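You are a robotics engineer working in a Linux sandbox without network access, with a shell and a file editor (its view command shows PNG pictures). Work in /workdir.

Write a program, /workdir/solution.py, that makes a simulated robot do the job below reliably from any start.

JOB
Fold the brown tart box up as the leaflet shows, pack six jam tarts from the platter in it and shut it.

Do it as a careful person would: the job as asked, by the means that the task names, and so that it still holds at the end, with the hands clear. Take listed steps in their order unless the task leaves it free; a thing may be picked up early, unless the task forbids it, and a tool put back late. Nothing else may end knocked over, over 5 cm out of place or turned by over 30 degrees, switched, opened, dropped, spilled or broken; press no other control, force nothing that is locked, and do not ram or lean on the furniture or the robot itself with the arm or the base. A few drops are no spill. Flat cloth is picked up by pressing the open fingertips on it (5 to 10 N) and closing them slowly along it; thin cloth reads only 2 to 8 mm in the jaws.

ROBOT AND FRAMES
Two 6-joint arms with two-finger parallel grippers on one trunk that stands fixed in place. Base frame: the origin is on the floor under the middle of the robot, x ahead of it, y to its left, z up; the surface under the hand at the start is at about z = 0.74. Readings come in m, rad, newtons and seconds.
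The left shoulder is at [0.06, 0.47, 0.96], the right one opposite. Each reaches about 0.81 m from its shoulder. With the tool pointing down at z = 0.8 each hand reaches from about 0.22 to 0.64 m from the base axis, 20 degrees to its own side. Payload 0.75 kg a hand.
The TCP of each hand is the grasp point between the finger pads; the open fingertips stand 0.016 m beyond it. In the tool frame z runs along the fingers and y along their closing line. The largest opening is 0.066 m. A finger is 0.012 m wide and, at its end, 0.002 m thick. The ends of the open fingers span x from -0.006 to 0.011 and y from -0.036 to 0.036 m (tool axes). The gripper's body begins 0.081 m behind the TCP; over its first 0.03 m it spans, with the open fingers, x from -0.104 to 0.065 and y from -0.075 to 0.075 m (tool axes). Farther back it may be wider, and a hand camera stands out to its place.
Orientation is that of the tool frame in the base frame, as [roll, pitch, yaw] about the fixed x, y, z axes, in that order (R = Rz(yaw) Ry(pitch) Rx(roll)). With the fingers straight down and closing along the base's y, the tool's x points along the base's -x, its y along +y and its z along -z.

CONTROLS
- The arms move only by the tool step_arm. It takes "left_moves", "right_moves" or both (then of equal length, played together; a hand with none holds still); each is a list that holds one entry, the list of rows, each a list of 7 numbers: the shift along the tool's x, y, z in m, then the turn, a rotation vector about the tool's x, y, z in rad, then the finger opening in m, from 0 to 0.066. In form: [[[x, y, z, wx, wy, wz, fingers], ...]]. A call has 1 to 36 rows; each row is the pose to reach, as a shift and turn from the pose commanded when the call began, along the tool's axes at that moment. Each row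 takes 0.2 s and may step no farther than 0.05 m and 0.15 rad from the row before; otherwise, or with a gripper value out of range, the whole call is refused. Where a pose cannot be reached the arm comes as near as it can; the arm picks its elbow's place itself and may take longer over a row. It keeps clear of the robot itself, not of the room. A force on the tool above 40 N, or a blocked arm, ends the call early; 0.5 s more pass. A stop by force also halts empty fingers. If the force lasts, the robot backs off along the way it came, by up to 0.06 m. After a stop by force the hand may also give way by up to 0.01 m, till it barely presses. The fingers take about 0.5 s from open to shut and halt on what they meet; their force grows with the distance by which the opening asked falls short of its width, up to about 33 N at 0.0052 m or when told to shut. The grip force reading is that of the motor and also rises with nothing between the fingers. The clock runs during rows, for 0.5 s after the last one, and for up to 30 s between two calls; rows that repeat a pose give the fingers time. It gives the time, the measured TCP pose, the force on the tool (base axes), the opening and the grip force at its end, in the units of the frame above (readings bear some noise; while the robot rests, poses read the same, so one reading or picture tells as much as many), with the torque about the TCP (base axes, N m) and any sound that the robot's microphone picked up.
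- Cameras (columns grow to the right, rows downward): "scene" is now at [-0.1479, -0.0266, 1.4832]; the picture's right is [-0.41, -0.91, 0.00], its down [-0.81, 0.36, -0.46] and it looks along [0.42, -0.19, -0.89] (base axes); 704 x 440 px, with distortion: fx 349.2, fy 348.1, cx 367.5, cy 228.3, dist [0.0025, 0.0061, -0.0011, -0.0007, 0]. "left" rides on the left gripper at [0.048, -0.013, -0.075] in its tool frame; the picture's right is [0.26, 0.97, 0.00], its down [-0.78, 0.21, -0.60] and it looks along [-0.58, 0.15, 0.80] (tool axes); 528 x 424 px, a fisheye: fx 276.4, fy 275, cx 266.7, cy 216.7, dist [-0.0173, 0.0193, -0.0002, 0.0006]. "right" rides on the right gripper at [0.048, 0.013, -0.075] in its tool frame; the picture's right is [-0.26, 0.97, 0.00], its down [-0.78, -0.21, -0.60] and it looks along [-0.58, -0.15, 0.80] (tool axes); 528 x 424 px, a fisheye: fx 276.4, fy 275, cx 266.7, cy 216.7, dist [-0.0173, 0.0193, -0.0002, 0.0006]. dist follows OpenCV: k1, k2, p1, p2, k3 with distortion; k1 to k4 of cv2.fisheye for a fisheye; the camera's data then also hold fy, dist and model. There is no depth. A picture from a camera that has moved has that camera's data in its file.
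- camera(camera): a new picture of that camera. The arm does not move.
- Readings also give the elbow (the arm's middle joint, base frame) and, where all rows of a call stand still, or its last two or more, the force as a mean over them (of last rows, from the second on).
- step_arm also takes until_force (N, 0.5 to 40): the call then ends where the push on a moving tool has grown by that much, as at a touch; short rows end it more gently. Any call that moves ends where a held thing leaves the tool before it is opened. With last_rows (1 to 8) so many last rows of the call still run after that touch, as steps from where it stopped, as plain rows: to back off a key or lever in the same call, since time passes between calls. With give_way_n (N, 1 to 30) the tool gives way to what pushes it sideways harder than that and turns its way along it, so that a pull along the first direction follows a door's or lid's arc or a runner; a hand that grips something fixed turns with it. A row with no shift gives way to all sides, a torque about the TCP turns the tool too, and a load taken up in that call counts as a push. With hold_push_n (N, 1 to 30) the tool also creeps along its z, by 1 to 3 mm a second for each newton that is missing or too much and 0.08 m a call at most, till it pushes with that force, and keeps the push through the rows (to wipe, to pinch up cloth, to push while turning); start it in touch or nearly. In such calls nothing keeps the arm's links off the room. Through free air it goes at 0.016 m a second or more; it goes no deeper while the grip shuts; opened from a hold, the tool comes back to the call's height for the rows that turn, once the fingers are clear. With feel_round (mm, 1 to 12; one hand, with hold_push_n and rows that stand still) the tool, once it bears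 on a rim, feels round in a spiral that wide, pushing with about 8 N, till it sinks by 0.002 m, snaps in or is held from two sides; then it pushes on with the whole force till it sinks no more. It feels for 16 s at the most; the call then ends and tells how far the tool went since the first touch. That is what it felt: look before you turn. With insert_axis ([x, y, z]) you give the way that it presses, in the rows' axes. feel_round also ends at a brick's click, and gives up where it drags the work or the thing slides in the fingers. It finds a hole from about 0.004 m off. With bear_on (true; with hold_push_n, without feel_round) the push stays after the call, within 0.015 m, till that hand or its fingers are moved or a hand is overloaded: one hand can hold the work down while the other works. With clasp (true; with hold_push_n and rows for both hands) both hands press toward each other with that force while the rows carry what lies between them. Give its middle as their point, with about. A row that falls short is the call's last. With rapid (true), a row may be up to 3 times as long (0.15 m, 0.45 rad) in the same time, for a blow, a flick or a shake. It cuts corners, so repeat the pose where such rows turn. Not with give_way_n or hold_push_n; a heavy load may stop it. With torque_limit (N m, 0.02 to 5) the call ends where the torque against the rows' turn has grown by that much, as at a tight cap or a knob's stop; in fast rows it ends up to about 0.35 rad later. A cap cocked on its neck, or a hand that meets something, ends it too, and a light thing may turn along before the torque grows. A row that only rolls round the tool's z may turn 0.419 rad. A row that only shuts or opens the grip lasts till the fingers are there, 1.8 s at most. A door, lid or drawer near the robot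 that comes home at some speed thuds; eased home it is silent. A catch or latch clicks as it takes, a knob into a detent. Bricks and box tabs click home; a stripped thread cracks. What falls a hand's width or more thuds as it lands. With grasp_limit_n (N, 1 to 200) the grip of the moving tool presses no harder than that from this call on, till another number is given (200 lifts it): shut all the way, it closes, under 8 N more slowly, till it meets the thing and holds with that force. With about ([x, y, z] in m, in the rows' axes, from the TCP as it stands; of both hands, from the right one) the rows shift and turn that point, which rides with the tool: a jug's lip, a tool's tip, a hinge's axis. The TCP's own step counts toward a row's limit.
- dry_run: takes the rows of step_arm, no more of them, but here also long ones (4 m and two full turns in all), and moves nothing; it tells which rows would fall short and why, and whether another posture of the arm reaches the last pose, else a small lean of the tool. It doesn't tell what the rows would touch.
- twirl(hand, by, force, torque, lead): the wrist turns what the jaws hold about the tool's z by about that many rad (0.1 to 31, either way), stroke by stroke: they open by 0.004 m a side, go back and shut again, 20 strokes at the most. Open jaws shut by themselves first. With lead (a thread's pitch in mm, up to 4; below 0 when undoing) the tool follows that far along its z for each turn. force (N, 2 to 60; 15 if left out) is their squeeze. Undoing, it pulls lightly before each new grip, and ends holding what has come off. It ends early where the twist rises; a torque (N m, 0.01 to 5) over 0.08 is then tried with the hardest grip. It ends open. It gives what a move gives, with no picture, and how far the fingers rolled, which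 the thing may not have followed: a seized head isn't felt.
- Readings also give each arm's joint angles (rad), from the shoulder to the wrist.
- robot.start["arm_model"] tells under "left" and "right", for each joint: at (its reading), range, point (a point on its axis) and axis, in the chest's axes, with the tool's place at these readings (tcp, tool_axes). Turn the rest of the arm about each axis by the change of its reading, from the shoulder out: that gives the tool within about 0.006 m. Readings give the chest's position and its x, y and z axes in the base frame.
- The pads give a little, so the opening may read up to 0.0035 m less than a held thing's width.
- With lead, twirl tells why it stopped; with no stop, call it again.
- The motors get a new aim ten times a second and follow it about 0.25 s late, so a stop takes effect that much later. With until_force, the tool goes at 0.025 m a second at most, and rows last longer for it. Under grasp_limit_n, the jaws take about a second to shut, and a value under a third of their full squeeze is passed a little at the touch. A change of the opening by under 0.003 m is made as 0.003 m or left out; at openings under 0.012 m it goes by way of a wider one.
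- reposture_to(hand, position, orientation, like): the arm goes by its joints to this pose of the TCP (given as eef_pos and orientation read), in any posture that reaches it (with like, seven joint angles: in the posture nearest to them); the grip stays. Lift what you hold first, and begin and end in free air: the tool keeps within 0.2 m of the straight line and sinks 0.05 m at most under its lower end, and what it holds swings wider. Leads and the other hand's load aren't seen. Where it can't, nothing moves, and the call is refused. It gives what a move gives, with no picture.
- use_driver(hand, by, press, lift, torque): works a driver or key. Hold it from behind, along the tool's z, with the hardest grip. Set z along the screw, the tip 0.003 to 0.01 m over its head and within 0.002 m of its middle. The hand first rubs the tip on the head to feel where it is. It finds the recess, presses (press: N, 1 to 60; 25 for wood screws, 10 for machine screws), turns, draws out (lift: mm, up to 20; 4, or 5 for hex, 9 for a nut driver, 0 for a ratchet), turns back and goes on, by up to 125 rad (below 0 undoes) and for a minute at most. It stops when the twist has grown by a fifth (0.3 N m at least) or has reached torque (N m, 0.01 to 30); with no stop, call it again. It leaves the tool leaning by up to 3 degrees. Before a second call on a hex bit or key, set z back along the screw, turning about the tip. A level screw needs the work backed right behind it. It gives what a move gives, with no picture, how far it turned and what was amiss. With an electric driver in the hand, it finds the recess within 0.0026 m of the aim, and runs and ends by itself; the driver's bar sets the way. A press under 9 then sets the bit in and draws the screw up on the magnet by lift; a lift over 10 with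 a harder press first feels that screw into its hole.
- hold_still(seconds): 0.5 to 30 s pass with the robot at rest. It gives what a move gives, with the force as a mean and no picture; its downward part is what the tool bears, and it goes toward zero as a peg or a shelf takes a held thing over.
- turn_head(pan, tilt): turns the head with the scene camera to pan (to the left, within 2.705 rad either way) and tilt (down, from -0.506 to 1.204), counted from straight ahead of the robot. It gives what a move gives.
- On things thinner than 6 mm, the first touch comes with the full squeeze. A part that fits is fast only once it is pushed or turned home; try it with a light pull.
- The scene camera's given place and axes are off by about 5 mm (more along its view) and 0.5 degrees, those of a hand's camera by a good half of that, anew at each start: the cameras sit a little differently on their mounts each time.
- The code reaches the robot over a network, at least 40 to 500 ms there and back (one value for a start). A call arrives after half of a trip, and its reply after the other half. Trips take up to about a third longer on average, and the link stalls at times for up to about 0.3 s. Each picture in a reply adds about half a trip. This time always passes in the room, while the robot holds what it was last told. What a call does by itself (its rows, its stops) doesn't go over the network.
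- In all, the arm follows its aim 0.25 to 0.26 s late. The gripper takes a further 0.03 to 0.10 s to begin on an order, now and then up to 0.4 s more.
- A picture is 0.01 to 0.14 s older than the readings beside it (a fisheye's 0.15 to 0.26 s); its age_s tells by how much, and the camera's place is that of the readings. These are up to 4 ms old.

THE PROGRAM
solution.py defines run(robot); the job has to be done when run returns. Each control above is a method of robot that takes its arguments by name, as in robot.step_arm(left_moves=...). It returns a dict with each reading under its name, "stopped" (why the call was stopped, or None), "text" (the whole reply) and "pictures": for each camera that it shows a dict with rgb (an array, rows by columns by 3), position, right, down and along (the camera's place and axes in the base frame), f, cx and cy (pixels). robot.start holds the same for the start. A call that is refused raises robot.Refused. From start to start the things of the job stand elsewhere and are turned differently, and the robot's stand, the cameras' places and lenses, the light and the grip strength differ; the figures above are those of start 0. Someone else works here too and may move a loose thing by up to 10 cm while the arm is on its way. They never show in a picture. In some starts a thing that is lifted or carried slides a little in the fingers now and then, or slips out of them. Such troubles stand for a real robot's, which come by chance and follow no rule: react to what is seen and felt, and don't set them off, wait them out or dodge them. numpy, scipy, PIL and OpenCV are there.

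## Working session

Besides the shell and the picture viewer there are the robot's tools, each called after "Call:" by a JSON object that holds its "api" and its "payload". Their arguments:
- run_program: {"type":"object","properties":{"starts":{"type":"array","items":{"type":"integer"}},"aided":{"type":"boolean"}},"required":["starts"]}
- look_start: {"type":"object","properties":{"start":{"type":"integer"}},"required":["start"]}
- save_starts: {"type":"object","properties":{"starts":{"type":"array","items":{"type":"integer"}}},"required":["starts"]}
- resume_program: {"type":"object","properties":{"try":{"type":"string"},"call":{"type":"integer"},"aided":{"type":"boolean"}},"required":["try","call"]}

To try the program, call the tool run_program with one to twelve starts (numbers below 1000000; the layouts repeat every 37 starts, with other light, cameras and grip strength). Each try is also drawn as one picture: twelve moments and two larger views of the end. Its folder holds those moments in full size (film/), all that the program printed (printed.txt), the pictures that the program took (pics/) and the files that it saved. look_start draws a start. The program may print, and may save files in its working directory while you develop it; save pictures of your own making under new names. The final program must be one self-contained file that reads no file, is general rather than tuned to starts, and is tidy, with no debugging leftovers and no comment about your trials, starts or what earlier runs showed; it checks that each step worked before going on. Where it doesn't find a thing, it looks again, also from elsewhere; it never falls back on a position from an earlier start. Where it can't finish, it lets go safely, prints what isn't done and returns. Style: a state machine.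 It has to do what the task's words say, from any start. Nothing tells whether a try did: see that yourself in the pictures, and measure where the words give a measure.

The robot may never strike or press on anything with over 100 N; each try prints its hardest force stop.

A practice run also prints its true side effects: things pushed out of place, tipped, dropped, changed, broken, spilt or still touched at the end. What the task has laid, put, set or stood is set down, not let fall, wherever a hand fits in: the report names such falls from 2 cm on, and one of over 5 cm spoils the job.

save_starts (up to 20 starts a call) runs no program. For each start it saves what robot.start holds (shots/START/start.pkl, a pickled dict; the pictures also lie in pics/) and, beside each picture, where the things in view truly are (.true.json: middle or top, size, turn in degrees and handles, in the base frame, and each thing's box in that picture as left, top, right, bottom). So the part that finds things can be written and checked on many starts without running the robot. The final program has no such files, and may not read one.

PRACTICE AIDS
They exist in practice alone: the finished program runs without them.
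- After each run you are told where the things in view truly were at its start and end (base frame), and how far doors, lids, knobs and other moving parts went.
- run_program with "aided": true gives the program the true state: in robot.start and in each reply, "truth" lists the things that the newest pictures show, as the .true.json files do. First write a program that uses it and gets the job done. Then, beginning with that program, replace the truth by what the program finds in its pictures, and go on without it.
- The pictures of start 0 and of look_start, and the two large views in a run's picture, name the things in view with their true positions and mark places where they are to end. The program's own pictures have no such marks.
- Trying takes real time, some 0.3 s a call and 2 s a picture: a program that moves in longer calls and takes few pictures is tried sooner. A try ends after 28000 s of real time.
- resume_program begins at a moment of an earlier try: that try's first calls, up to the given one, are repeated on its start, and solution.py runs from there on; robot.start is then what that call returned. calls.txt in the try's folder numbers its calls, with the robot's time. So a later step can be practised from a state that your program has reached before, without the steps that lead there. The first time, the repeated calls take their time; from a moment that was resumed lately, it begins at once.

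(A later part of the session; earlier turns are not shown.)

```bash
cd /workdir; ls; ls dev; wc -l dev/*.py; cat solution.py
```

```text
dev
pics
runs
shots
solution.py
start0
__pycache__
ba.py
ba2.py
base.py
cam.py
dbg.py
ex.py
fit0.py
kin.py
lib.py
mont.py
ops.py
p1_geometry.py
p2_box.py
p3_vision.py
p4_motion.py
p5_room.py
p6_work.py
p7_scene.py
   32 dev/ba.py
   83 dev/ba2.py
   29 dev/base.py
   25 dev/cam.py
   40 dev/dbg.py
   36 dev/ex.py
   55 dev/fit0.py
   26 dev/kin.py
   13 dev/lib.py
   12 dev/mont.py
  325 dev/ops.py
  125 dev/p1_geometry.py
  115 dev/p2_box.py
  317 dev/p3_vision.py
  206 dev/p4_motion.py
   97 dev/p5_room.py
  146 dev/p6_work.py
   34 dev/p7_scene.py
 1716 total
import sys;sys.path.insert(0,'/workdir/dev')
from ops import *
def run(robot):
    sc=restore(robot,'080_start3',304);r=sc.rig.robot;e=sc.estimate
    k=(1.5,11,0,9.8,0,0)
    w=attach(sc,'left',C(k))
    w.do([straddle((-14,100),0,22,-1)],rest=2);note(w,'free',True)
    for n,a in (('front',90),('top',75),('inner',104)): guess(sc,n,a,2)
    sc.travel('left',HOME['left'],OPEN)
    def H(z,p=0): return top_hold(z,p,x=10,u=-4,lean=6,side=0,twist=90)
    R=Work(sc,'right',[H(110),H(45)])
    R.approach(H(110));R.arrive(H(56));note(R,'above',True)
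    for p in (0,20,35,45,52):
        R.do([H(45,p)]*3,rest=2);note(R,'push',True);print(sc.rig.reply['text'][-300:] if p==52 else '')
    sc.rig.take(r.hold_still(seconds=4));note(R,'wait',True)
    R.do([H(45,25),H(50),H(110)],rest=2);note(R,'up',True)
    sc.rig.take(r.hold_still(seconds=20));note(R,'wait',True);save(sc)
```

```bash
cd /workdir/dev; cat p1_geometry.py p2_box.py p4_motion.py
```

```text
import copy
import itertools

import cv2
import numpy as np
from scipy.ndimage import map_coordinates
from scipy.spatial import cKDTree
from scipy.spatial.transform import Rotation

# ---------------------------------------------------------------- geometry

MM = 0.001
DEG = np.pi / 180
EX, EY, EZ = np.eye(3)
TABLE_Z = 0.74


def unit(v):
    v = np.asarray(v, float)
    return v / (np.linalg.norm(v, axis=-1, keepdims=True) + 1e-12)


def cross(a, b):
    a, b = np.asarray(a), np.asarray(b)
    return a[..., [1, 2, 0]] * b[..., [2, 0, 1]] - a[..., [2, 0, 1]] * b[..., [1, 2, 0]]


def rot(vector):
    return cv2.Rodrigues(np.asarray(vector, float))[0]


def rotvec(matrix):
    return Rotation.from_matrix(matrix).as_rotvec()


def rot_y(a):
    c, s = np.cos(a), np.sin(a)
    return np.array([[c, 0, s], [0, 1.0, 0], [-s, 0, c]])


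def rot_z(a):
    c, s = np.cos(a), np.sin(a)
    return np.array([[c, -s, 0], [s, c, 0], [0, 0, 1.0]])


def wrap(angle, period=2 * np.pi):
    return (angle + period / 2) % period - period / 2


def tool_axes(along, closing):
    """Tool orientation with the fingers along one vector, closing along another."""
    z = unit(along)
    y = unit(closing - z * (z @ closing))
    return np.column_stack([cross(y, z), y, z])


DOWN = tool_axes(-EZ, EY)

# ---------------------------------------------------------------- arm kinematics

HANDS = ("left", "right")
SIDE = {"left": 1.0, "right": -1.0}
OTHER = {"left": "right", "right": "left"}
JOINT_MIN = np.array([-3.05, -1.81, 0.30, -3.05, -1.83, -3.05])
JOINT_MAX = np.array([3.05, 1.22, 3.10, 3.05, 2.19, 3.05])
UPPER_ARM = np.array([0.0595, 0.0, 0.3])
FOREARM = 0.3
WRIST_TO_TCP = 0.1998


def shoulder(hand):
    return np.array([0.06, 0.47 * SIDE[hand], 0.96])


def chain(hand, q):
    """TCP position and axes, then a point on each joint's axis and that axis."""
    k, top = -SIDE[hand], shoulder(hand)
    r0 = rot_z(k * q[0])
    r2 = r0 @ rot_y(q[1] + q[2])
    elbow = top + r0 @ rot_y(q[1]) @ UPPER_ARM
    wrist = elbow + r2[:, 2] * FOREARM
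    r3 = r2 @ rot_z(k * q[3])
    r5 = r3 @ rot_y(q[4]) @ rot_z(k * q[5])
    points = np.array([top, top, elbow, wrist, wrist, wrist])
    axes = np.array([k * EZ, r0[:, 1], r0[:, 1], k * r2[:, 2], r3[:, 1], k * r5[:, 2]])
    return wrist + r5[:, 2] * WRIST_TO_TCP, r5, points, axes


def forward(hand, q):
    return chain(hand, q)[:2]


def inverse(hand, position, axes, like=None):
    """Joint angles for a pose, with the wrist posture nearest to `like`."""
    k = -SIDE[hand]
    w = position - axes[:, 2] * WRIST_TO_TCP - shoulder(hand)
    a, crank = np.linalg.norm(UPPER_ARM), np.arctan2(UPPER_ARM[0], UPPER_ARM[2])
    bend = np.arccos(np.clip((w @ w - a * a - FOREARM ** 2) / (2 * a * FOREARM), -1, 1))
    yaw = np.arctan2(w[1], w[0])
    q1 = (np.arctan2(np.hypot(w[0], w[1]), w[2]) - crank
          - np.arctan2(FOREARM * np.sin(bend), a + FOREARM * np.cos(bend)))
    q2 = bend + crank
    m = (rot_z(yaw) @ rot_y(q1 + q2)).T @ axes
    options = [np.array([k * yaw, q1, q2, k * np.arctan2(s * m[1, 2], s * m[0, 2]),
                         s * np.arccos(np.clip(m[2, 2], -1, 1)),
                         k * np.arctan2(s * m[2, 1], -s * m[2, 0])]) for s in (1, -1)]
    if like is None:
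        return min(options, key=lambda q: abs(q[3]))
    return min((like + wrap(q - like) for q in options), key=lambda q: abs(q - like).sum())


def joint_margin(q):
    return min((q - JOINT_MIN).min(), (JOINT_MAX - q).min())


def gravity_torque(hand, q):
    """Rough torque of the links' weight about each joint."""
    _, axes, points, joint_axes = chain(hand, q)
    masses = ((0.8, (points[1] + points[2]) / 2, 2), (0.9, 0.4 * points[2] + 0.6 * points[3], 3),
              (0.9, points[3] + 0.09 * axes[:, 2], 6))
    torque = np.zeros(6)
    for mass, centre, joints in masses:
        torque[:joints] += (cross(centre - points, -9.8 * mass * EZ) * joint_axes).sum(1)[:joints]
    return torque

# ---------------------------------------------------------------- the box
# Box frame: origin in the middle of the floor panel, halfway through the card;
# y points to the front wall, z up.  "Far" is the +x side, "near" the -x side.

HALF_CARD = 1.5 * MM
SIDE_X, EAR_Y, FRONT_Y, TOP_Y, INNER_Y = 96.5, 98.2, 101.7, 144.7, 151.5
BACK_Y, LID_Y, FLAP_Y, WING_X = -101.6, -145.0, -338.5, 91.8


class Panel:
    """A stiff piece of the blank.  The outline is in mm, as it lies flat."""

    def __init__(self, parent, pivot, axis, outline, creases):
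        self.parent = parent
        self.pivot = np.array([*pivot, 0.0]) * MM
        self.axis = np.array([*axis, 0.0])
        self.outline = np.array(outline, float) * MM
        self.creases = creases          # sides of the outline that are not cut edges


def make_panels():
    def both(half):
        return half + [(-x, y) for x, y in reversed(half)]

    panels = {
        "floor": Panel(None, (0, 0), (1, 0), both([(SIDE_X, FRONT_Y), (SIDE_X, BACK_Y)]), (0, 1, 2, 3)),
        "front": Panel("floor", (0, FRONT_Y), (1, 0), both([(98.5, TOP_Y), (98.5, FRONT_Y)]), (1, 3)),
        "top": Panel("front", (0, TOP_Y), (1, 0), both([(94, INNER_Y), (94, TOP_Y)]), (1, 3)),
        "inner": Panel("top", (0, INNER_Y), (1, 0), both(
            [(37, 192.8), (39, 195.8), (67, 195.8), (69, 192.8), (91.3, 192.8), (94, INNER_Y)]), (5,)),
        "back": Panel("floor", (0, BACK_Y), (-1, 0), both([(SIDE_X, BACK_Y), (SIDE_X, LID_Y)]), (1, 3)),
        "lid": Panel("back", (0, LID_Y), (-1, 0), both([(WING_X, LID_Y), (WING_X, FLAP_Y)]), (0, 1, 2, 3)),
        "flap": Panel("lid", (0, FLAP_Y), (-1, 0), both([(87.6, FLAP_Y), (75.6, -373.8)]), (3,)),
    }
    for name, s in (("far", 1), ("near", -1)):
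        def half(parent, pivot, axis, outline, creases):
            return Panel(parent, (s * pivot[0], pivot[1]), axis, [(s * x, y) for x, y in outline], creases)

        side = name + " side"
        panels[side] = half("floor", (SIDE_X, 0), (0, -s), [
            (SIDE_X, EAR_Y), (140, EAR_Y), (140, -EAR_Y), (SIDE_X, -EAR_Y)], (0, 2, 3))
        panels[name + " front ear"] = half(side, (119, EAR_Y), (1, 0), [
            (100, EAR_Y), (100, 154.3), (128, 154.3), (138.1, 134.3), (138.1, EAR_Y)], (4,))
        panels[name + " back ear"] = half(side, (119, -EAR_Y), (-1, 0), [
            (100, -EAR_Y), (100, -149.6), (128, -149.6), (138.1, -129.4), (138.1, -EAR_Y)], (4,))
        panels[name + " wing"] = half("lid", (WING_X, -240), (0, -s), [
            (WING_X, -151), (102.4, -154.5), (111.9, -162.9), (127.3, -189), (127.3, -318.7),
            (WING_X, -333)], (5,))
    return panels


PANELS = make_panels()
NAMES = list(PANELS)
FOLDS = NAMES[1:]
SLOTS = [np.array([(s * 35, 92.8), (s * 71.5, 92.8), (s * 71.5, 97.2), (s * 35, 97.2)]) * MM for s in (1, -1)]


def panel_poses(origin, axes, angles):
    """For each panel the (R, t) that takes its flat coordinates to the base frame."""
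    poses = {"floor": (axes, origin)}
    for name in FOLDS:
        panel = PANELS[name]
        r, t = poses[panel.parent]
        turn = rot(panel.axis * angles.get(name, 0.0))
        poses[name] = (r @ turn, t + r @ (panel.pivot - turn @ panel.pivot))
    return poses


def inside(outline, points, margin=0.0):
    """Which 2-D points lie within the convex hull of an outline, by at least a margin."""
    hull = cv2.convexHull(outline.astype(np.float32))[:, 0].astype(float)
    along = unit(np.roll(hull, -1, 0) - hull)
    inward = along[:, ::-1] * [-1, 1]
    return (points @ inward.T - (hull * inward).sum(1) > margin).all(1)


def sample_cut_edges():
    """Points along all cut edges: panel, edge number, flat position and outward normal."""
    rings = [(name, p.outline, p.creases, 1) for name, p in PANELS.items()]
    rings += [("floor", slot, (), -1) for slot in SLOTS]
    rows, edge = [], 0
    for name, outline, creases, sense in rings:
        following = np.roll(outline, -1, 0)
        sense *= np.sign((outline[:, 0] * following[:, 1] - outline[:, 1] * following[:, 0]).sum())
        for i, (a, b) in enumerate(zip(outline, following)):
            length = np.linalg.norm(b - a)
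            if i in creases or length < 4.2 * MM:
                continue
            normal = sense * unit(b - a)[::-1] * [1, -1]
            count = max(1, int(length / (4 * MM)))
            rows += [(NAMES.index(name), edge, *(a + (b - a) * (k + 0.5) / count), 0, *normal, 0)
                     for k in range(count)]
            edge += 1
    rows = np.array(rows)
    return rows[:, 0].astype(int), rows[:, 1].astype(int), rows[:, 2:5], rows[:, 5:8]


EDGE_PANEL, EDGE_NUMBER, EDGE_POINT, EDGE_NORMAL = sample_cut_edges()


def first_hit(poses, eye, directions):
    """For rays from the eye: the distance to the nearest panel's face, and that panel."""
    best, which = np.full(len(directions), np.inf), np.full(len(directions), -1)
    for i, name in enumerate(NAMES):
        r, t = poses[name]
        start, d = (eye - t) @ r, directions @ r
        with np.errstate(divide="ignore", invalid="ignore"):
            reach = (np.sign(start[2]) * HALF_CARD - start[2]) / d[:, 2]
            spot = start[:2] + d[:, :2] * reach[:, None]
            hit = (reach > 0) & (reach < best) & inside(PANELS[name].outline, spot)
            if name == "floor":
                hit &= ~inside(SLOTS[0], spot) & ~inside(SLOTS[1], spot)
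        best[hit], which[hit] = reach[hit], i
    return best, which

# ---------------------------------------------------------------- moving the arms

OPEN = 0.066
TIP = 0.016                                 # the fingertips beyond the TCP
SAG = np.array([0, 0.145, 0.13, 0.65, 0.5, 0]) * DEG            # per N m of weight
GIVE = np.array([0.6, 0.145, 0.13, 0.65, 0.5, 2.5]) * DEG       # per N m of load
PLAY = np.array([0.3, 0.22, 0.28, 0.13, 0.12, 0.28]) * DEG      # half the dead band of friction
PLAY_BY_LOAD = np.array([0, 0.065, 0.05, 0, 0, 0]) * DEG
MOST_ROWS = 36


class Trouble(Exception):
    """A step didn't work."""


def follow(hand, q, poses):
    """The joints for poses in a row, from a posture on; None where one is out of reach."""
    result = []
    for position, axes in poses:
        q = inverse(hand, position, axes, q)
        if joint_margin(q) < 0:
            return None
        result.append(q)
    return result


def line(start, end, step=0.03, turn=0.1):
    """Poses along a straight line between two poses, without the first."""
    (p0, r0), (p1, r1) = start, end
    spin = rotvec(r0.T @ r1)
    count = max(1, int(np.ceil(max(np.linalg.norm(p1 - p0) / step, np.linalg.norm(spin) / turn) - 1e-6)))
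    return [(p0 + (p1 - p0) * k / count, r0 @ rot(spin * k / count)) for k in range(1, count + 1)]


def swing(hand, start, end):
    """Joints along a straight line between two postures, without the first."""
    poses = [forward(hand, start + (end - start) * t) for t in np.linspace(0, 1, 13)]
    pace = max(max(np.linalg.norm(b[0] - a[0]) / 0.042, np.linalg.norm(rotvec(a[1].T @ b[1])) / 0.13)
               for a, b in zip(poses, poses[1:]))
    count = max(1, int(np.ceil(max(12 * pace, abs(end - start).max() / 0.2))))
    return [start + (end - start) * k / count for k in range(1, count + 1)]


class Arm:
    """What is known of one arm: readings, the pose it aims at, and the command that gets it there."""

    def __init__(self, hand, estimate, reply):
        self.hand, self.estimate = hand, estimate
        self.read(reply)
        self.grip = OPEN
        self.slack = np.zeros(6)        # where the joints stand in their dead bands
        self.bias = np.zeros(6)         # what the model of sag and friction misses here
        self.aim = self.joints.copy()
        self.command = self.joints - SAG * gravity_torque(hand, self.joints)

    def read(self, reply):
        hand = self.hand
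        self.tool_reading = (np.array(reply[hand + "_eef_pos"]),
                             Rotation.from_euler("xyz", reply[hand + "_orientation"]).as_matrix())
        rough = np.delete(reply[hand + "_joint angles"], 2)
        fine = inverse(hand, *self.tool_reading, rough)
        self.joints = fine if abs(fine - rough).max() < 0.005 else rough
        self.force = np.array(reply.get(hand + "_mean force", reply[hand + "_ft_force"]))
        self.torque = np.array(reply[hand + "_torque"])
        self.width = reply[hand + "_grip_width"]
        self.squeeze = reply[hand + "_gripper_force"]

    @property
    def true_joints(self):
        return self.estimate.true_joints(self.hand, self.joints)

    @property
    def pose(self):
        """Where the TCP truly is."""
        return forward(self.hand, self.true_joints)

    @property
    def aimed_joints(self):
        return self.estimate.true_joints(self.hand, self.aim)

    @property
    def aimed_pose(self):
        return forward(self.hand, self.aimed_joints)

    def restart(self):
        """After a stop the robot takes the place it has got to as its command."""
        self.aim, self.slack = self.joints.copy(), np.zeros(6)
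        self.command = self.joints - SAG * gravity_torque(self.hand, self.joints) + self.bias

    def commands(self, path):
        """Commands, with sag and friction made up for, for a list of (true joints, opening, push)."""
        result, last = [], self.command
        for q, grip, push in path:
            aim = self.estimate.reading_for(self.hand, q)
            load = gravity_torque(self.hand, aim)
            band = PLAY + PLAY_BY_LOAD * abs(load)
            if np.isscalar(push) and push:
                self.slack *= 0.7
            else:
                self.slack = np.clip(self.slack + 8 * (aim - self.aim), -band, band)
            self.bias *= np.exp(-abs(aim - self.aim).max() / 0.8)
            self.aim, self.grip = aim, self.grip if grip is None else float(np.clip(grip, 0, OPEN))
            tcp, tool, points, joint_axes = chain(self.hand, q)
            effort = cross(joint_axes, tcp + TIP * tool[:, 2] - points) @ (-push * EZ if np.isscalar(push) else push)
            command = aim - SAG * load + GIVE * effort + self.slack + self.bias
            (p0, r0), (p1, r1) = forward(self.hand, last), forward(self.hand, command)
            count = int(max(np.linalg.norm(p1 - p0) / 0.046, np.linalg.norm(rotvec(r0.T @ r1)) / 0.14)) + 1
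            result += [(last + (command - last) * k / count, self.grip) for k in range(1, count + 1)]
            last = command
        return result

    def correct(self):
        """Learns from how far the joints are off their aims; only for an arm that touches nothing."""
        error = self.aim - self.joints
        band = PLAY + PLAY_BY_LOAD * abs(gravity_torque(self.hand, self.aim))
        off = abs(error) > np.array([0.05, 0.05, 0.07, 0.15, 0.12, 0.25]) * DEG
        onward = self.slack * np.sign(error) > 0.8 * band
        self.bias = np.clip(self.bias + off * error * np.where(onward, 1.0, 0.5), -1.5 * DEG, 1.5 * DEG)
        self.slack = np.where(off, np.sign(error) * band, self.slack)

    def rows(self, commands):
        position, axes = forward(self.hand, self.command)
        result = []
        for q, grip in commands:
            p, r = forward(self.hand, q)
            result.append([*map(float, axes.T @ (p - position)), *map(float, rotvec(axes.T @ r)), grip])
        self.command = commands[-1][0]
        return [result]


class Rig:
    """The robot: both arms, the cameras and the estimate that they feed."""

    def __init__(self, robot):
        self.robot = robot
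        self.estimate = Estimate()
        self.arms = {hand: Arm(hand, self.estimate, robot.start) for hand in HANDS}
        self.heard = ""

    def take(self, reply):
        for arm in self.arms.values():
            arm.read(reply)
        self.reply = reply
        self.heard += reply["text"]
        return reply

    def play(self, paths, rest=0, **options):
        """Plays paths of one or both hands together.  Returns why the robot stopped, if it did."""
        paths = {hand: self.arms[hand].commands(path + path[-1:] * rest) for hand, path in paths.items()}
        length = max(len(path) for path in paths.values())
        paths = {hand: path + path[-1:] * (length - len(path)) for hand, path in paths.items()}
        first = 0
        while first < length:
            count = self.rows_that_fit(paths, first, length)
            moves = {hand + "_moves": self.arms[hand].rows(path[first:first + count])
                     for hand, path in paths.items()}
            reply = self.take(self.robot.step_arm(**moves, **options))
            if reply["stopped"] or "out of reach" in reply["text"]:
                for hand in HANDS if reply["stopped"] else paths:
                    self.arms[hand].restart()
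                return reply["stopped"] or "out of reach"
            first += count
        return None

    @staticmethod
    def rows_that_fit(paths, first, length):
        count = min(MOST_ROWS, length - first)
        for hand, path in paths.items():
            start = forward(hand, path[first][0])[1]
            for k in range(count):
                if np.linalg.norm(rotvec(start.T @ forward(hand, path[first + k][0])[1])) > 2.5:
                    count = k
                    break
        return count

    def settle(self, hand, within=0.8 * MM, tries=4):
        """Brings a free hand to its aim."""
        arm = self.arms[hand]
        for _ in range(tries):
            if np.linalg.norm(arm.pose[0] - arm.aimed_pose[0]) < within:
                return
            arm.correct()
            if self.play({hand: [(arm.aimed_joints, None, 0)]}, rest=1):
                return

    def reposture(self, hand, q):
        """Goes to a posture by the joints, which also makes the command known exactly."""
        arm = self.arms[hand]
        arm.bias[:] = 0
        command = arm.commands([(q, None, 0)])[-1][0]
        position, axes = forward(hand, command)
        self.take(self.robot.reposture_to(
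            hand=hand, position=position.tolist(), like=np.insert(command, 2, 0).tolist(),
            orientation=Rotation.from_matrix(axes).as_euler("xyz").tolist()))
        arm.command = command

    def picture(self, camera):
        data = self.robot.camera(camera=camera)["pictures"][camera]
        if camera == "scene":
            picture = Picture(camera, data)
        else:
            arm = self.arms[camera]
            picture = Picture(camera, data, arm.joints, arm.tool_reading)
        self.estimate.place_camera(picture)
        return picture
```

```bash
cd /workdir/dev; cat p5_room.py p6_work.py p7_scene.py lib.py dbg.py ex.py
```

```text
# ---------------------------------------------------------------- keeping clear

def lattice(low, high, spacing=25):
    """Points (m) over the faces of a block that is given in mm."""
    ticks = [np.linspace(a, b, int(abs(b - a) / spacing) + 2) for a, b in zip(low, high)]
    points = np.array(list(itertools.product(*ticks)))
    return points[((points == low) | (points == high)).any(1)] * MM


HAND_BODY = np.vstack([lattice((-21, -76, -99), (28, 76, -76)), lattice((-40, -28, -135), (10, 28, -99), 40),
                       lattice((-115, -22, -135), (-62, 22, -95)), lattice((42, -23, -92), (63, 23, -71), 50),
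                       lattice((-25, -30, -215), (25, 30, -160), 60)])
FINGER = np.array([(x0 + (x1 - x0) * t, y0 + (y1 - y0) * t, 16.2 - 68.2 * t) for t in np.linspace(0, 1, 5)
                   for x0, x1 in ((-1, -29), (9.3, 26)) for y0, y1 in ((0, 4), (3, 26))]) * MM
TIP_CENTRE = np.array([4.15, 0, 16.2]) * MM
LINK_RADIUS = 0.035


def hand_points(position, axes, width):
    finger = FINGER + [0, width / 2, 0]
    return position + np.vstack([finger, finger * [1, -1, 1], HAND_BODY]) @ axes.T


def arm_points(hand, q, width):
    """Points over the hand and along the links, and how thick the arm is at each."""
    position, axes, joints, _ = chain(hand, q)
    links = np.vstack([np.linspace(joints[1], joints[2], 5)[2:], np.linspace(joints[2], joints[3], 8)])
    points = np.vstack([hand_points(position, axes, width), links])
    return points, LINK_RADIUS * (np.arange(len(points)) >= len(points) - len(links))


class Block:
    """An obstacle."""

    def __init__(self, centre, axes, half):
        self.centre, self.axes, self.half = np.asarray(centre, float), axes, np.asarray(half, float)

    def distance(self, points):
        beyond = abs((points - self.centre) @ self.axes) - self.half
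        return np.linalg.norm(np.maximum(beyond, 0), axis=-1) + np.minimum(beyond.max(-1), 0)


TABLE = Block((0, 0, TABLE_Z - 0.5), np.eye(3), (2, 2, 0.5))
SHOULDER_PLATE = Block((-0.115, 0, 0.832), np.eye(3), (0.3, 0.65, 0.013))


def box_blocks(poses):
    blocks = []
    for name, (r, t) in poses.items():
        low, high = PANELS[name].outline.min(0), PANELS[name].outline.max(0)
        blocks.append(Block(t + r @ [*(low + high) / 2, 0], r, [*(high - low) / 2, HALF_CARD]))
    return blocks


def clearance(hand, postures, width, blocks, other=None):
    """For each posture, how near the arm comes to the blocks and to the points of the other arm."""
    arms = [arm_points(hand, q, width) for q in postures]
    points, thick = np.array([a[0] for a in arms]), arms[0][1]
    gaps = np.min([block.distance(points) for block in blocks], axis=0)
    if other is not None:
        apart, nearest = cKDTree(other[0]).query(points)
        gaps = np.minimum(gaps, apart - other[1][nearest] - 0.012)
    return (gaps - thick).min(1)


def wrist_postures(q):
    """A posture and the one with the wrist flipped that has the same pose."""
    return [q, np.r_[q[:3], wrap(q[3] + np.pi), -q[4], wrap(q[5] + np.pi)]]


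def find_route(hand, start, goal, width, blocks, other):
    """A free way between two postures: direct, or drawn back or raised at the ends, or by way of a rest pose."""
    def lead_outs(q):
        position, axes = forward(hand, q)
        ways = [[]]
        for shift in (-0.05 * axes[:, 2], 0.07 * EZ, 0.07 * EZ - 0.05 * axes[:, 2], 0.16 * EZ,
                      0.14 * EZ - 0.08 * unit((position - shoulder(hand)) * [1, 1, 0])):
            way = follow(hand, q, line((position, axes), (position + shift, axes), 0.04))
            if way is not None and abs(np.diff([q] + way, axis=0)).max() < 0.5:
                ways.append(way)
        return ways

    ends = clearance(hand, [start, goal], width, blocks, other)
    high = [inverse(hand, np.array([x, SIDE[hand] * y, 1.06]), DOWN) for x, y in ((0.33, 0.4), (0.3, 0.2))]
    routes = []
    for out, back, via in itertools.product(lead_outs(start), lead_outs(goal), [None] + high):
        a, b = ([start] + out)[-1], ([goal] + back)[-1]
        stops = [a, b] if via is None else [a, np.r_[via[:3], (a[3] + b[3]) / 2, via[4], (a[5] + b[5]) / 2], b]
        length = len(out) + len(back) + 9 * abs(np.diff(stops, axis=0)).max(1).sum()
        routes.append((length, out, stops, ([goal] + back)[-2::-1] if back else []))
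    for _, out, stops, back in sorted(routes, key=lambda route: route[0]):
        route = out + [q for a, b in zip(stops, stops[1:]) for q in swing(hand, a, b)] + back
        steps = np.arange(len(route))
        needed = np.minimum(0.03, np.minimum(ends[0] + 0.004 * steps, ends[1] + 0.004 * steps[::-1]) - 0.002)
        if (clearance(hand, route, width, blocks, other) > needed).all():
            return route
    raise Trouble(f"the {hand} hand finds no free way")
# ---------------------------------------------------------------- working on the box
# A hold is a place of the hand in the box's frame: in mm, with z counted from the table.

PIN = 32            # the push that pins the card to the table; friction in the joints takes about 12 N of it
FIRM = 200          # the hardest grip


class Hold:
    def __init__(self, point, along, closing, width, finger=0, grip=None, push=0):
        """`point` is the end of the pad ahead (1) or behind (-1) along `closing`, or the middle (0)."""
        self.axes = tool_axes(along, closing)
        self.middle = (np.asarray(point, float) - finger * width / 2 * self.axes[:, 1]) * MM
        self.width = width * MM
        self.grip = self.width if grip is None else grip * MM
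        self.push = push

    def pose(self, frame, turned):
        axes = frame[1] @ self.axes * [turned, turned, 1]
        return frame[0] + frame[1] @ self.middle - axes @ TIP_CENTRE, axes

    def moved(self, shift):
        hold = copy.copy(self)
        hold.middle = self.middle + np.asarray(shift) * MM
        return hold

    def swung(self, pivot, turn):
        """The hold turned by a rotation vector about a point."""
        hold, pivot = copy.copy(self), np.asarray(pivot) * MM
        hold.axes, hold.middle = rot(turn) @ self.axes, pivot + rot(turn) @ (self.middle - pivot)
        return hold

    def pushing(self, push):
        hold = copy.copy(self)
        hold.push = push
        return hold

    def drawn_back(self, distance):
        return self.moved(-distance * self.axes[:, 2])


class Seam:
    """The upright plane across a crease that lies on the table: u runs outward from the crease."""

    def __init__(self, x, y, out):
        self.origin, self.out = np.array([x, y, 0.0]), np.asarray(out, float)

    def point(self, u, z):
        return self.origin + u * self.out + z * EZ

    def toward(self, angle):
        return np.cos(angle * DEG) * self.out + np.sin(angle * DEG) * EZ

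    def hold(self, u, z, lean, width, finger=-1, **options):
        """The inner fingertip at (u, z), with the hand leaning inward."""
        return Hold(self.point(u, z), self.toward(lean - 90), self.toward(lean), width, finger, **options)

    def on_flap(self, angle, radius, width, **options):
        """The fingers along the faces of the flap, with their ends at a radius from the crease."""
        return Hold(self.point(0, 1.5) + radius * self.toward(angle), -self.toward(angle),
                    self.toward(angle - 90), width, **options)


def steps(start, end, size):
    """Even steps from one value to another, without the first."""
    return np.linspace(start, end, int(np.ceil(abs(end - start) / size - 1e-9)) + 1)[1:] if end != start else [end]


def table_frame(xy, yaw):
    return np.array([*xy[:2], TABLE_Z]), rot_z(yaw)


def best_posture(hand, holds, frame, blocks, other=None, near=None):
    """The way round and posture in which a hand gets through the holds best: (score, turned, joints)."""
    best = None
    for turned in (1, -1):
        poses = [hold.pose(frame, turned) for hold in holds]
        if max(np.linalg.norm(p - WRIST_TO_TCP * r[:, 2] - shoulder(hand)) for p, r in poses) > 0.59:
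            continue
        poses = poses[:1] + [pose for a, b in zip(poses, poses[1:]) for pose in line(a, b, 0.06, 0.18)]
        for q in wrist_postures(inverse(hand, *poses[0])):
            path = follow(hand, q, poses)
            if path is None or (np.array(path)[:, 4] * np.sign(q[4])).min() < 0.22:
                continue
            slack = min(map(joint_margin, path))
            gap = clearance(hand, path, max(hold.width for hold in holds), blocks, other).min()
            if slack > 0.09 and gap > 0.012:
                score = min(slack, 0.3) + 10 * min(gap, 0.035) - 0.1 * abs(np.array(path)[:, 3]).max()
                score -= 0 if near is None else 0.04 * abs(q - near).max()
                if best is None or score > best[0]:
                    best = (score, turned, q)
    return best


class Work:
    """One hand at one job on the box."""

    def __init__(self, scene, hand, holds):
        self.scene, self.rig, self.hand = scene, scene.rig, hand
        self.arm = self.rig.arms[hand]
        self.frame = scene.frame
        best = best_posture(hand, holds, self.frame, scene.obstacles, scene.other_arm(hand), self.arm.aimed_joints)
        if best is None:
            raise Trouble(f"the {hand} hand can't work where the box stands")
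        _, self.turned, self.posture = best

    @property
    def width(self):
        return self.arm.width / MM

    def fingertip(self, finger=0):
        """Where the end of a pad truly is, in the box's frame."""
        position, axes = self.arm.pose
        tip = position + axes @ (TIP_CENTRE + finger * self.turned * self.arm.width / 2 * EY)
        return (tip - self.frame[0]) @ self.frame[1] / MM

    def approach(self, hold, look=True):
        """Travels to a hold in free air, and looks at the box from there."""
        goal = inverse(self.hand, *hold.pose(self.frame, self.turned), self.posture)
        self.scene.travel(self.hand, goal, hold.grip)
        if look:
            self.scene.check_box(self.hand)
            self.frame = self.scene.frame

    def path(self, holds, step=0.025):
        poses, extras, last = [], [], self.arm.aimed_pose
        for hold in holds:
            poses += line(last, hold.pose(self.frame, self.turned), step, 0.12)
            push = hold.push if np.isscalar(hold.push) else self.frame[1] @ hold.push
            extras += [(hold.grip, push)] * (len(poses) - len(extras))
            last = poses[-1]
        joints = follow(self.hand, self.arm.aimed_joints, poses)
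        if joints is None:
            raise Trouble(f"the {self.hand} hand can't reach its work")
        return [(q, *extra) for q, extra in zip(joints, extras)]

    def do(self, holds, squeeze=FIRM, rest=0, step=0.025):
        """Goes through the holds.  Returns False if it stopped because a held thing left the fingers."""
        stopped = self.rig.play({self.hand: self.path(holds, step)}, rest, grasp_limit_n=squeeze)
        if stopped and "left the tool" not in stopped:
            raise Trouble(f"the {self.hand} hand was stopped ({stopped})")
        return not stopped

    def arrive(self, hold):
        """Goes to a hold that touches nothing, exactly."""
        self.do([hold], rest=1)
        self.rig.settle(self.hand)
# ---------------------------------------------------------------- what stands on the table

class Scene:
    """The box, the things around it, and the ways between them."""

    def __init__(self, rig):
        self.rig, self.estimate = rig, rig.estimate
        self.things = {}

    @property
    def frame(self):
        return table_frame(self.estimate.origin, self.estimate.yaw)

    @property
    def obstacles(self):
        return [SHOULDER_PLATE, *self.things.values()]

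    def other_arm(self, hand):
        arm = self.rig.arms[OTHER[hand]]
        return arm_points(arm.hand, arm.true_joints, arm.width)

    def travel(self, hand, goal, grip=None):
        arm = self.rig.arms[hand]
        blocks = self.obstacles + [TABLE] + box_blocks(self.estimate.poses())
        route = find_route(hand, arm.aimed_joints, goal, max(arm.width, grip or 0), blocks, self.other_arm(hand))
        stopped = self.rig.play({hand: [(q, grip, 0) for q in route]}, rest=2, grasp_limit_n=FIRM)
        if stopped:
            raise Trouble(f"the {hand} hand was stopped on its way ({stopped})")

    def check_box(self, hand):
        self.estimate.loosen_box(0.004, 0.012)
        picture = self.rig.picture(hand)
        self.estimate.fit(picture)
        return picture
import glob,pickle,json,sys,os
for _f in sorted(glob.glob('/workdir/dev/p[0-9]*_*.py')): exec(compile(open(_f).read(),_f,'exec'))
np.set_printoptions(precision=2,suppress=True,linewidth=200)
def rpy(o): return Rotation.from_euler('xyz',o).as_matrix()
def overlay(pic,s=2):
    im=cv2.resize(pic.rgb,None,fx=s,fy=s,interpolation=cv2.INTER_CUBIC)
    if hasattr(pic,'edges'):
        for u,m in zip(pic.edges['pixels'],pic.matched): cv2.circle(im,tuple(int(round(a)) for a in (u+.5)*s-.5),1,(0,0,255) if m else (255,0,0),-1)
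    return im
def grid(ims,cols,out='/tmp/m.png'):
    h=max(i.shape[0] for i in ims);w=max(i.shape[1] for i in ims);W=np.zeros((h*((len(ims)+cols-1)//cols),w*cols,3),np.uint8)
    for k,i in enumerate(ims): W[h*(k//cols):h*(k//cols)+i.shape[0],w*(k%cols):w*(k%cols)+i.shape[1]]=i
    cv2.imwrite(out,W[...,::-1])
from lib import *
import time
class Spy:
    """Wraps the robot: counts calls, keeps truth."""
    def __init__(s,robot,n=0): s._r=robot;s.n=n;s.start=robot.start;s.Refused=robot.Refused;s.truth={};s.note(robot.start)
    def note(s,r):
        for t in r.get('truth') or []: s.truth[t['name'].replace('brown tart box ','')]=t
        s.fresh=[t['name'].replace('brown tart box ','') for t in r.get('truth') or []]
    def __getattr__(s,k):
        f=getattr(s._r,k)
        def g(**a):
            r=f(**a);s.n+=1;s.note(r)
            ex=[l for l in r['text'].split('\n') if any(w in l for w in('sound','click','thud','stopped','reach','heard'))]
            if ex: print('   !',s.n,k,ex)
            return r
        return g
TN={'left side':'far side','right side':'near side','left front ear':'far front ear','right front ear':'near front ear','left back ear':'far back ear','right back ear':'near back ear','front wall':'front','wall top':'top','inner wall':'inner','back wall':'back','lid':'lid','lid flap':'flap','left lid wing':'far wing','right lid wing':'near wing'}
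def truth(spy):
    s=' '.join(f"{TN[k]}={spy.truth[k]['now']:.1f}" for k in spy.fresh if k in TN and abs(spy.truth[k]['now'])>.25)
    if 'brown tart box' in spy.fresh: b=spy.truth['brown tart box'];s+=f" box={b['centre'][:2]} {wrap(b['yaw']-180,360)} tilt {b['tilt']}"
    return s
def save(sc,tag=''):
    rig=sc.rig;spy=rig.robot;rig.robot=None
    pickle.dump(sc,open(f'state_{spy.n}.pkl','wb'));rig.robot=spy
    print(f'== saved {tag} at call {spy.n}')
def restore(robot,run,n):
    sc=pickle.load(open(f'/workdir/runs/{run}/state_{n}.pkl','rb'));sc.rig.robot=Spy(robot,n);return sc
def keep(rig,pic,tag):
    cv2.imwrite(f'o{rig.robot.n:03d}_{tag}.png',overlay(pic)[...,::-1])
def why(hand,holds,frame,blocks,other=None):
    for turned in (1,-1):
        poses=[h.pose(frame,turned) for h in holds]
        reach=max(np.linalg.norm(p-WRIST_TO_TCP*r[:,2]-shoulder(hand)) for p,r in poses)
        poses=poses[:1]+[pose for a,b in zip(poses,poses[1:]) for pose in line(a,b,.06,.18)]
        for q in wrist_postures(inverse(hand,*poses[0])):
            P=[];qq=q
            for p in poses: qq=inverse(hand,*p,qq);P.append(qq)
            P=np.array(P);m=np.minimum(P-JOINT_MIN,JOINT_MAX-P).min(0)
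            print(hand,turned,'reach %.3f'%reach,'q4 %.2f..%.2f'%(P[:,4].min(),P[:,4].max()),'margin',m,'gaps',np.array([clearance(hand,P,max(h.width for h in holds),[b]).min() for b in blocks])/MM,'' if other is None else 'other %.0f'%(clearance(hand,P,.06,[Block((0,0,-9),np.eye(3),(1,1,1))],other).min()/MM))
def load(run,n): return pickle.load(open(f'/workdir/runs/{run}/state_{n}.pkl','rb'))
from dbg import *
def cam_pose(hand,eye,target,up):
    s=-SIDE[hand];v=unit([-0.2,-0.15*s,0.9]);d=unit(target-eye)
    A=tool_axes(v,EY);B=tool_axes(d,up);R=B@A.T
    return eye-R@np.array([.048,.013*s,-.075]),R
HOME={h:inverse(h,np.array([.33,.45*SIDE[h],1.05]),DOWN) for h in HANDS}
def calibrate(sc,h,views):
    rig=sc.rig;e=rig.estimate;a=rig.arms[h]
    for eye,tg,tw in views:
        P,R=cam_pose(h,e.origin+e.axes@eye,e.origin+e.axes@tg,rot_z(tw)@EY)
        sc.travel(h,inverse(h,P,R));p=rig.picture(h);nf=e.fit_fingers(p,a.width);sh=e.fit(p)
        print(nf,round(sh,2),len(p.matched),e.x[OFFSETS[h]]/DEG,e.x[MOUNT[h]][:3]/MM,e.origin/MM,round(e.yaw/DEG,2))
RV=(((0,-.1,.3),(0,-.08,0),0),((-.1,.08,.2),(0,.06,0),.6),((.08,-.0,.17),(0,.04,0),-.6),((-.05,-.25,.2),(0,-.2,0),1.3))
LV=(((0,.28,.24),(0,.08,0),0),((-.06,.22,.2),(0,.1,0),.7),((-.07,.27,.17),(0,.1,0),-.5))
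def begin(robot):
    rig=Rig(Spy(robot));sc=Scene(rig);e=rig.estimate
    for h in HANDS: rig.reposture(h,HOME[h])
    p=rig.picture('scene');s,xy,yaw=find_flat_blank(p);e.put_box(xy,yaw,.012,.04);print(s,e.fit(p))
    t=rig.robot.truth['platter'];sc.things['platter']=Block([*t['centre'][:2],.755],rot_z(t['yaw']*DEG),(.085,.135,.02))
    return sc
def guess(sc,fold,deg,sp=10): sc.estimate.forget(ANGLE[fold],deg*DEG,sp*DEG)
def angles(sc): return {k:round(float(sc.estimate.angle(k)/DEG),1) for k in FOLDS if abs(sc.estimate.angle(k))>.005}
def note(w,tag,pic=False):
    a=w.arm;r=w.rig.robot
    if pic: r.camera(camera=w.hand if pic is True else pic)
    print(r.n,'%.0fs'%w.rig.reply['clock'],tag,'in',w.fingertip(-1).round(1),'w %.1f'%w.width,'sq',a.squeeze,'F',(w.frame[1].T@a.force).round(0),truth(r) if pic else '')
_cb=Scene.check_box
def _check(self,hand):
    p=_cb(self,hand);keep(self.rig,p,'loc');self.last=None
    print('   look',self.rig.robot.n,'%.2f'%(p.matched.mean() if hasattr(p,'matched') else -1),self.estimate.origin[:2]/MM,round(self.estimate.yaw/DEG,1),angles(self),'|',truth(self.rig.robot));return p
Scene.check_box=_check
def attach(sc,hand,hold):
    R=Work.__new__(Work);R.scene,R.rig,R.hand,R.arm,R.frame=sc,sc.rig,hand,sc.rig.arms[hand],sc.frame
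    R.turned=1 if (R.arm.pose[1][:,1]@R.frame[1]@hold.axes[:,1])>0 else -1
    R.posture=R.arm.aimed_joints
    return R
```

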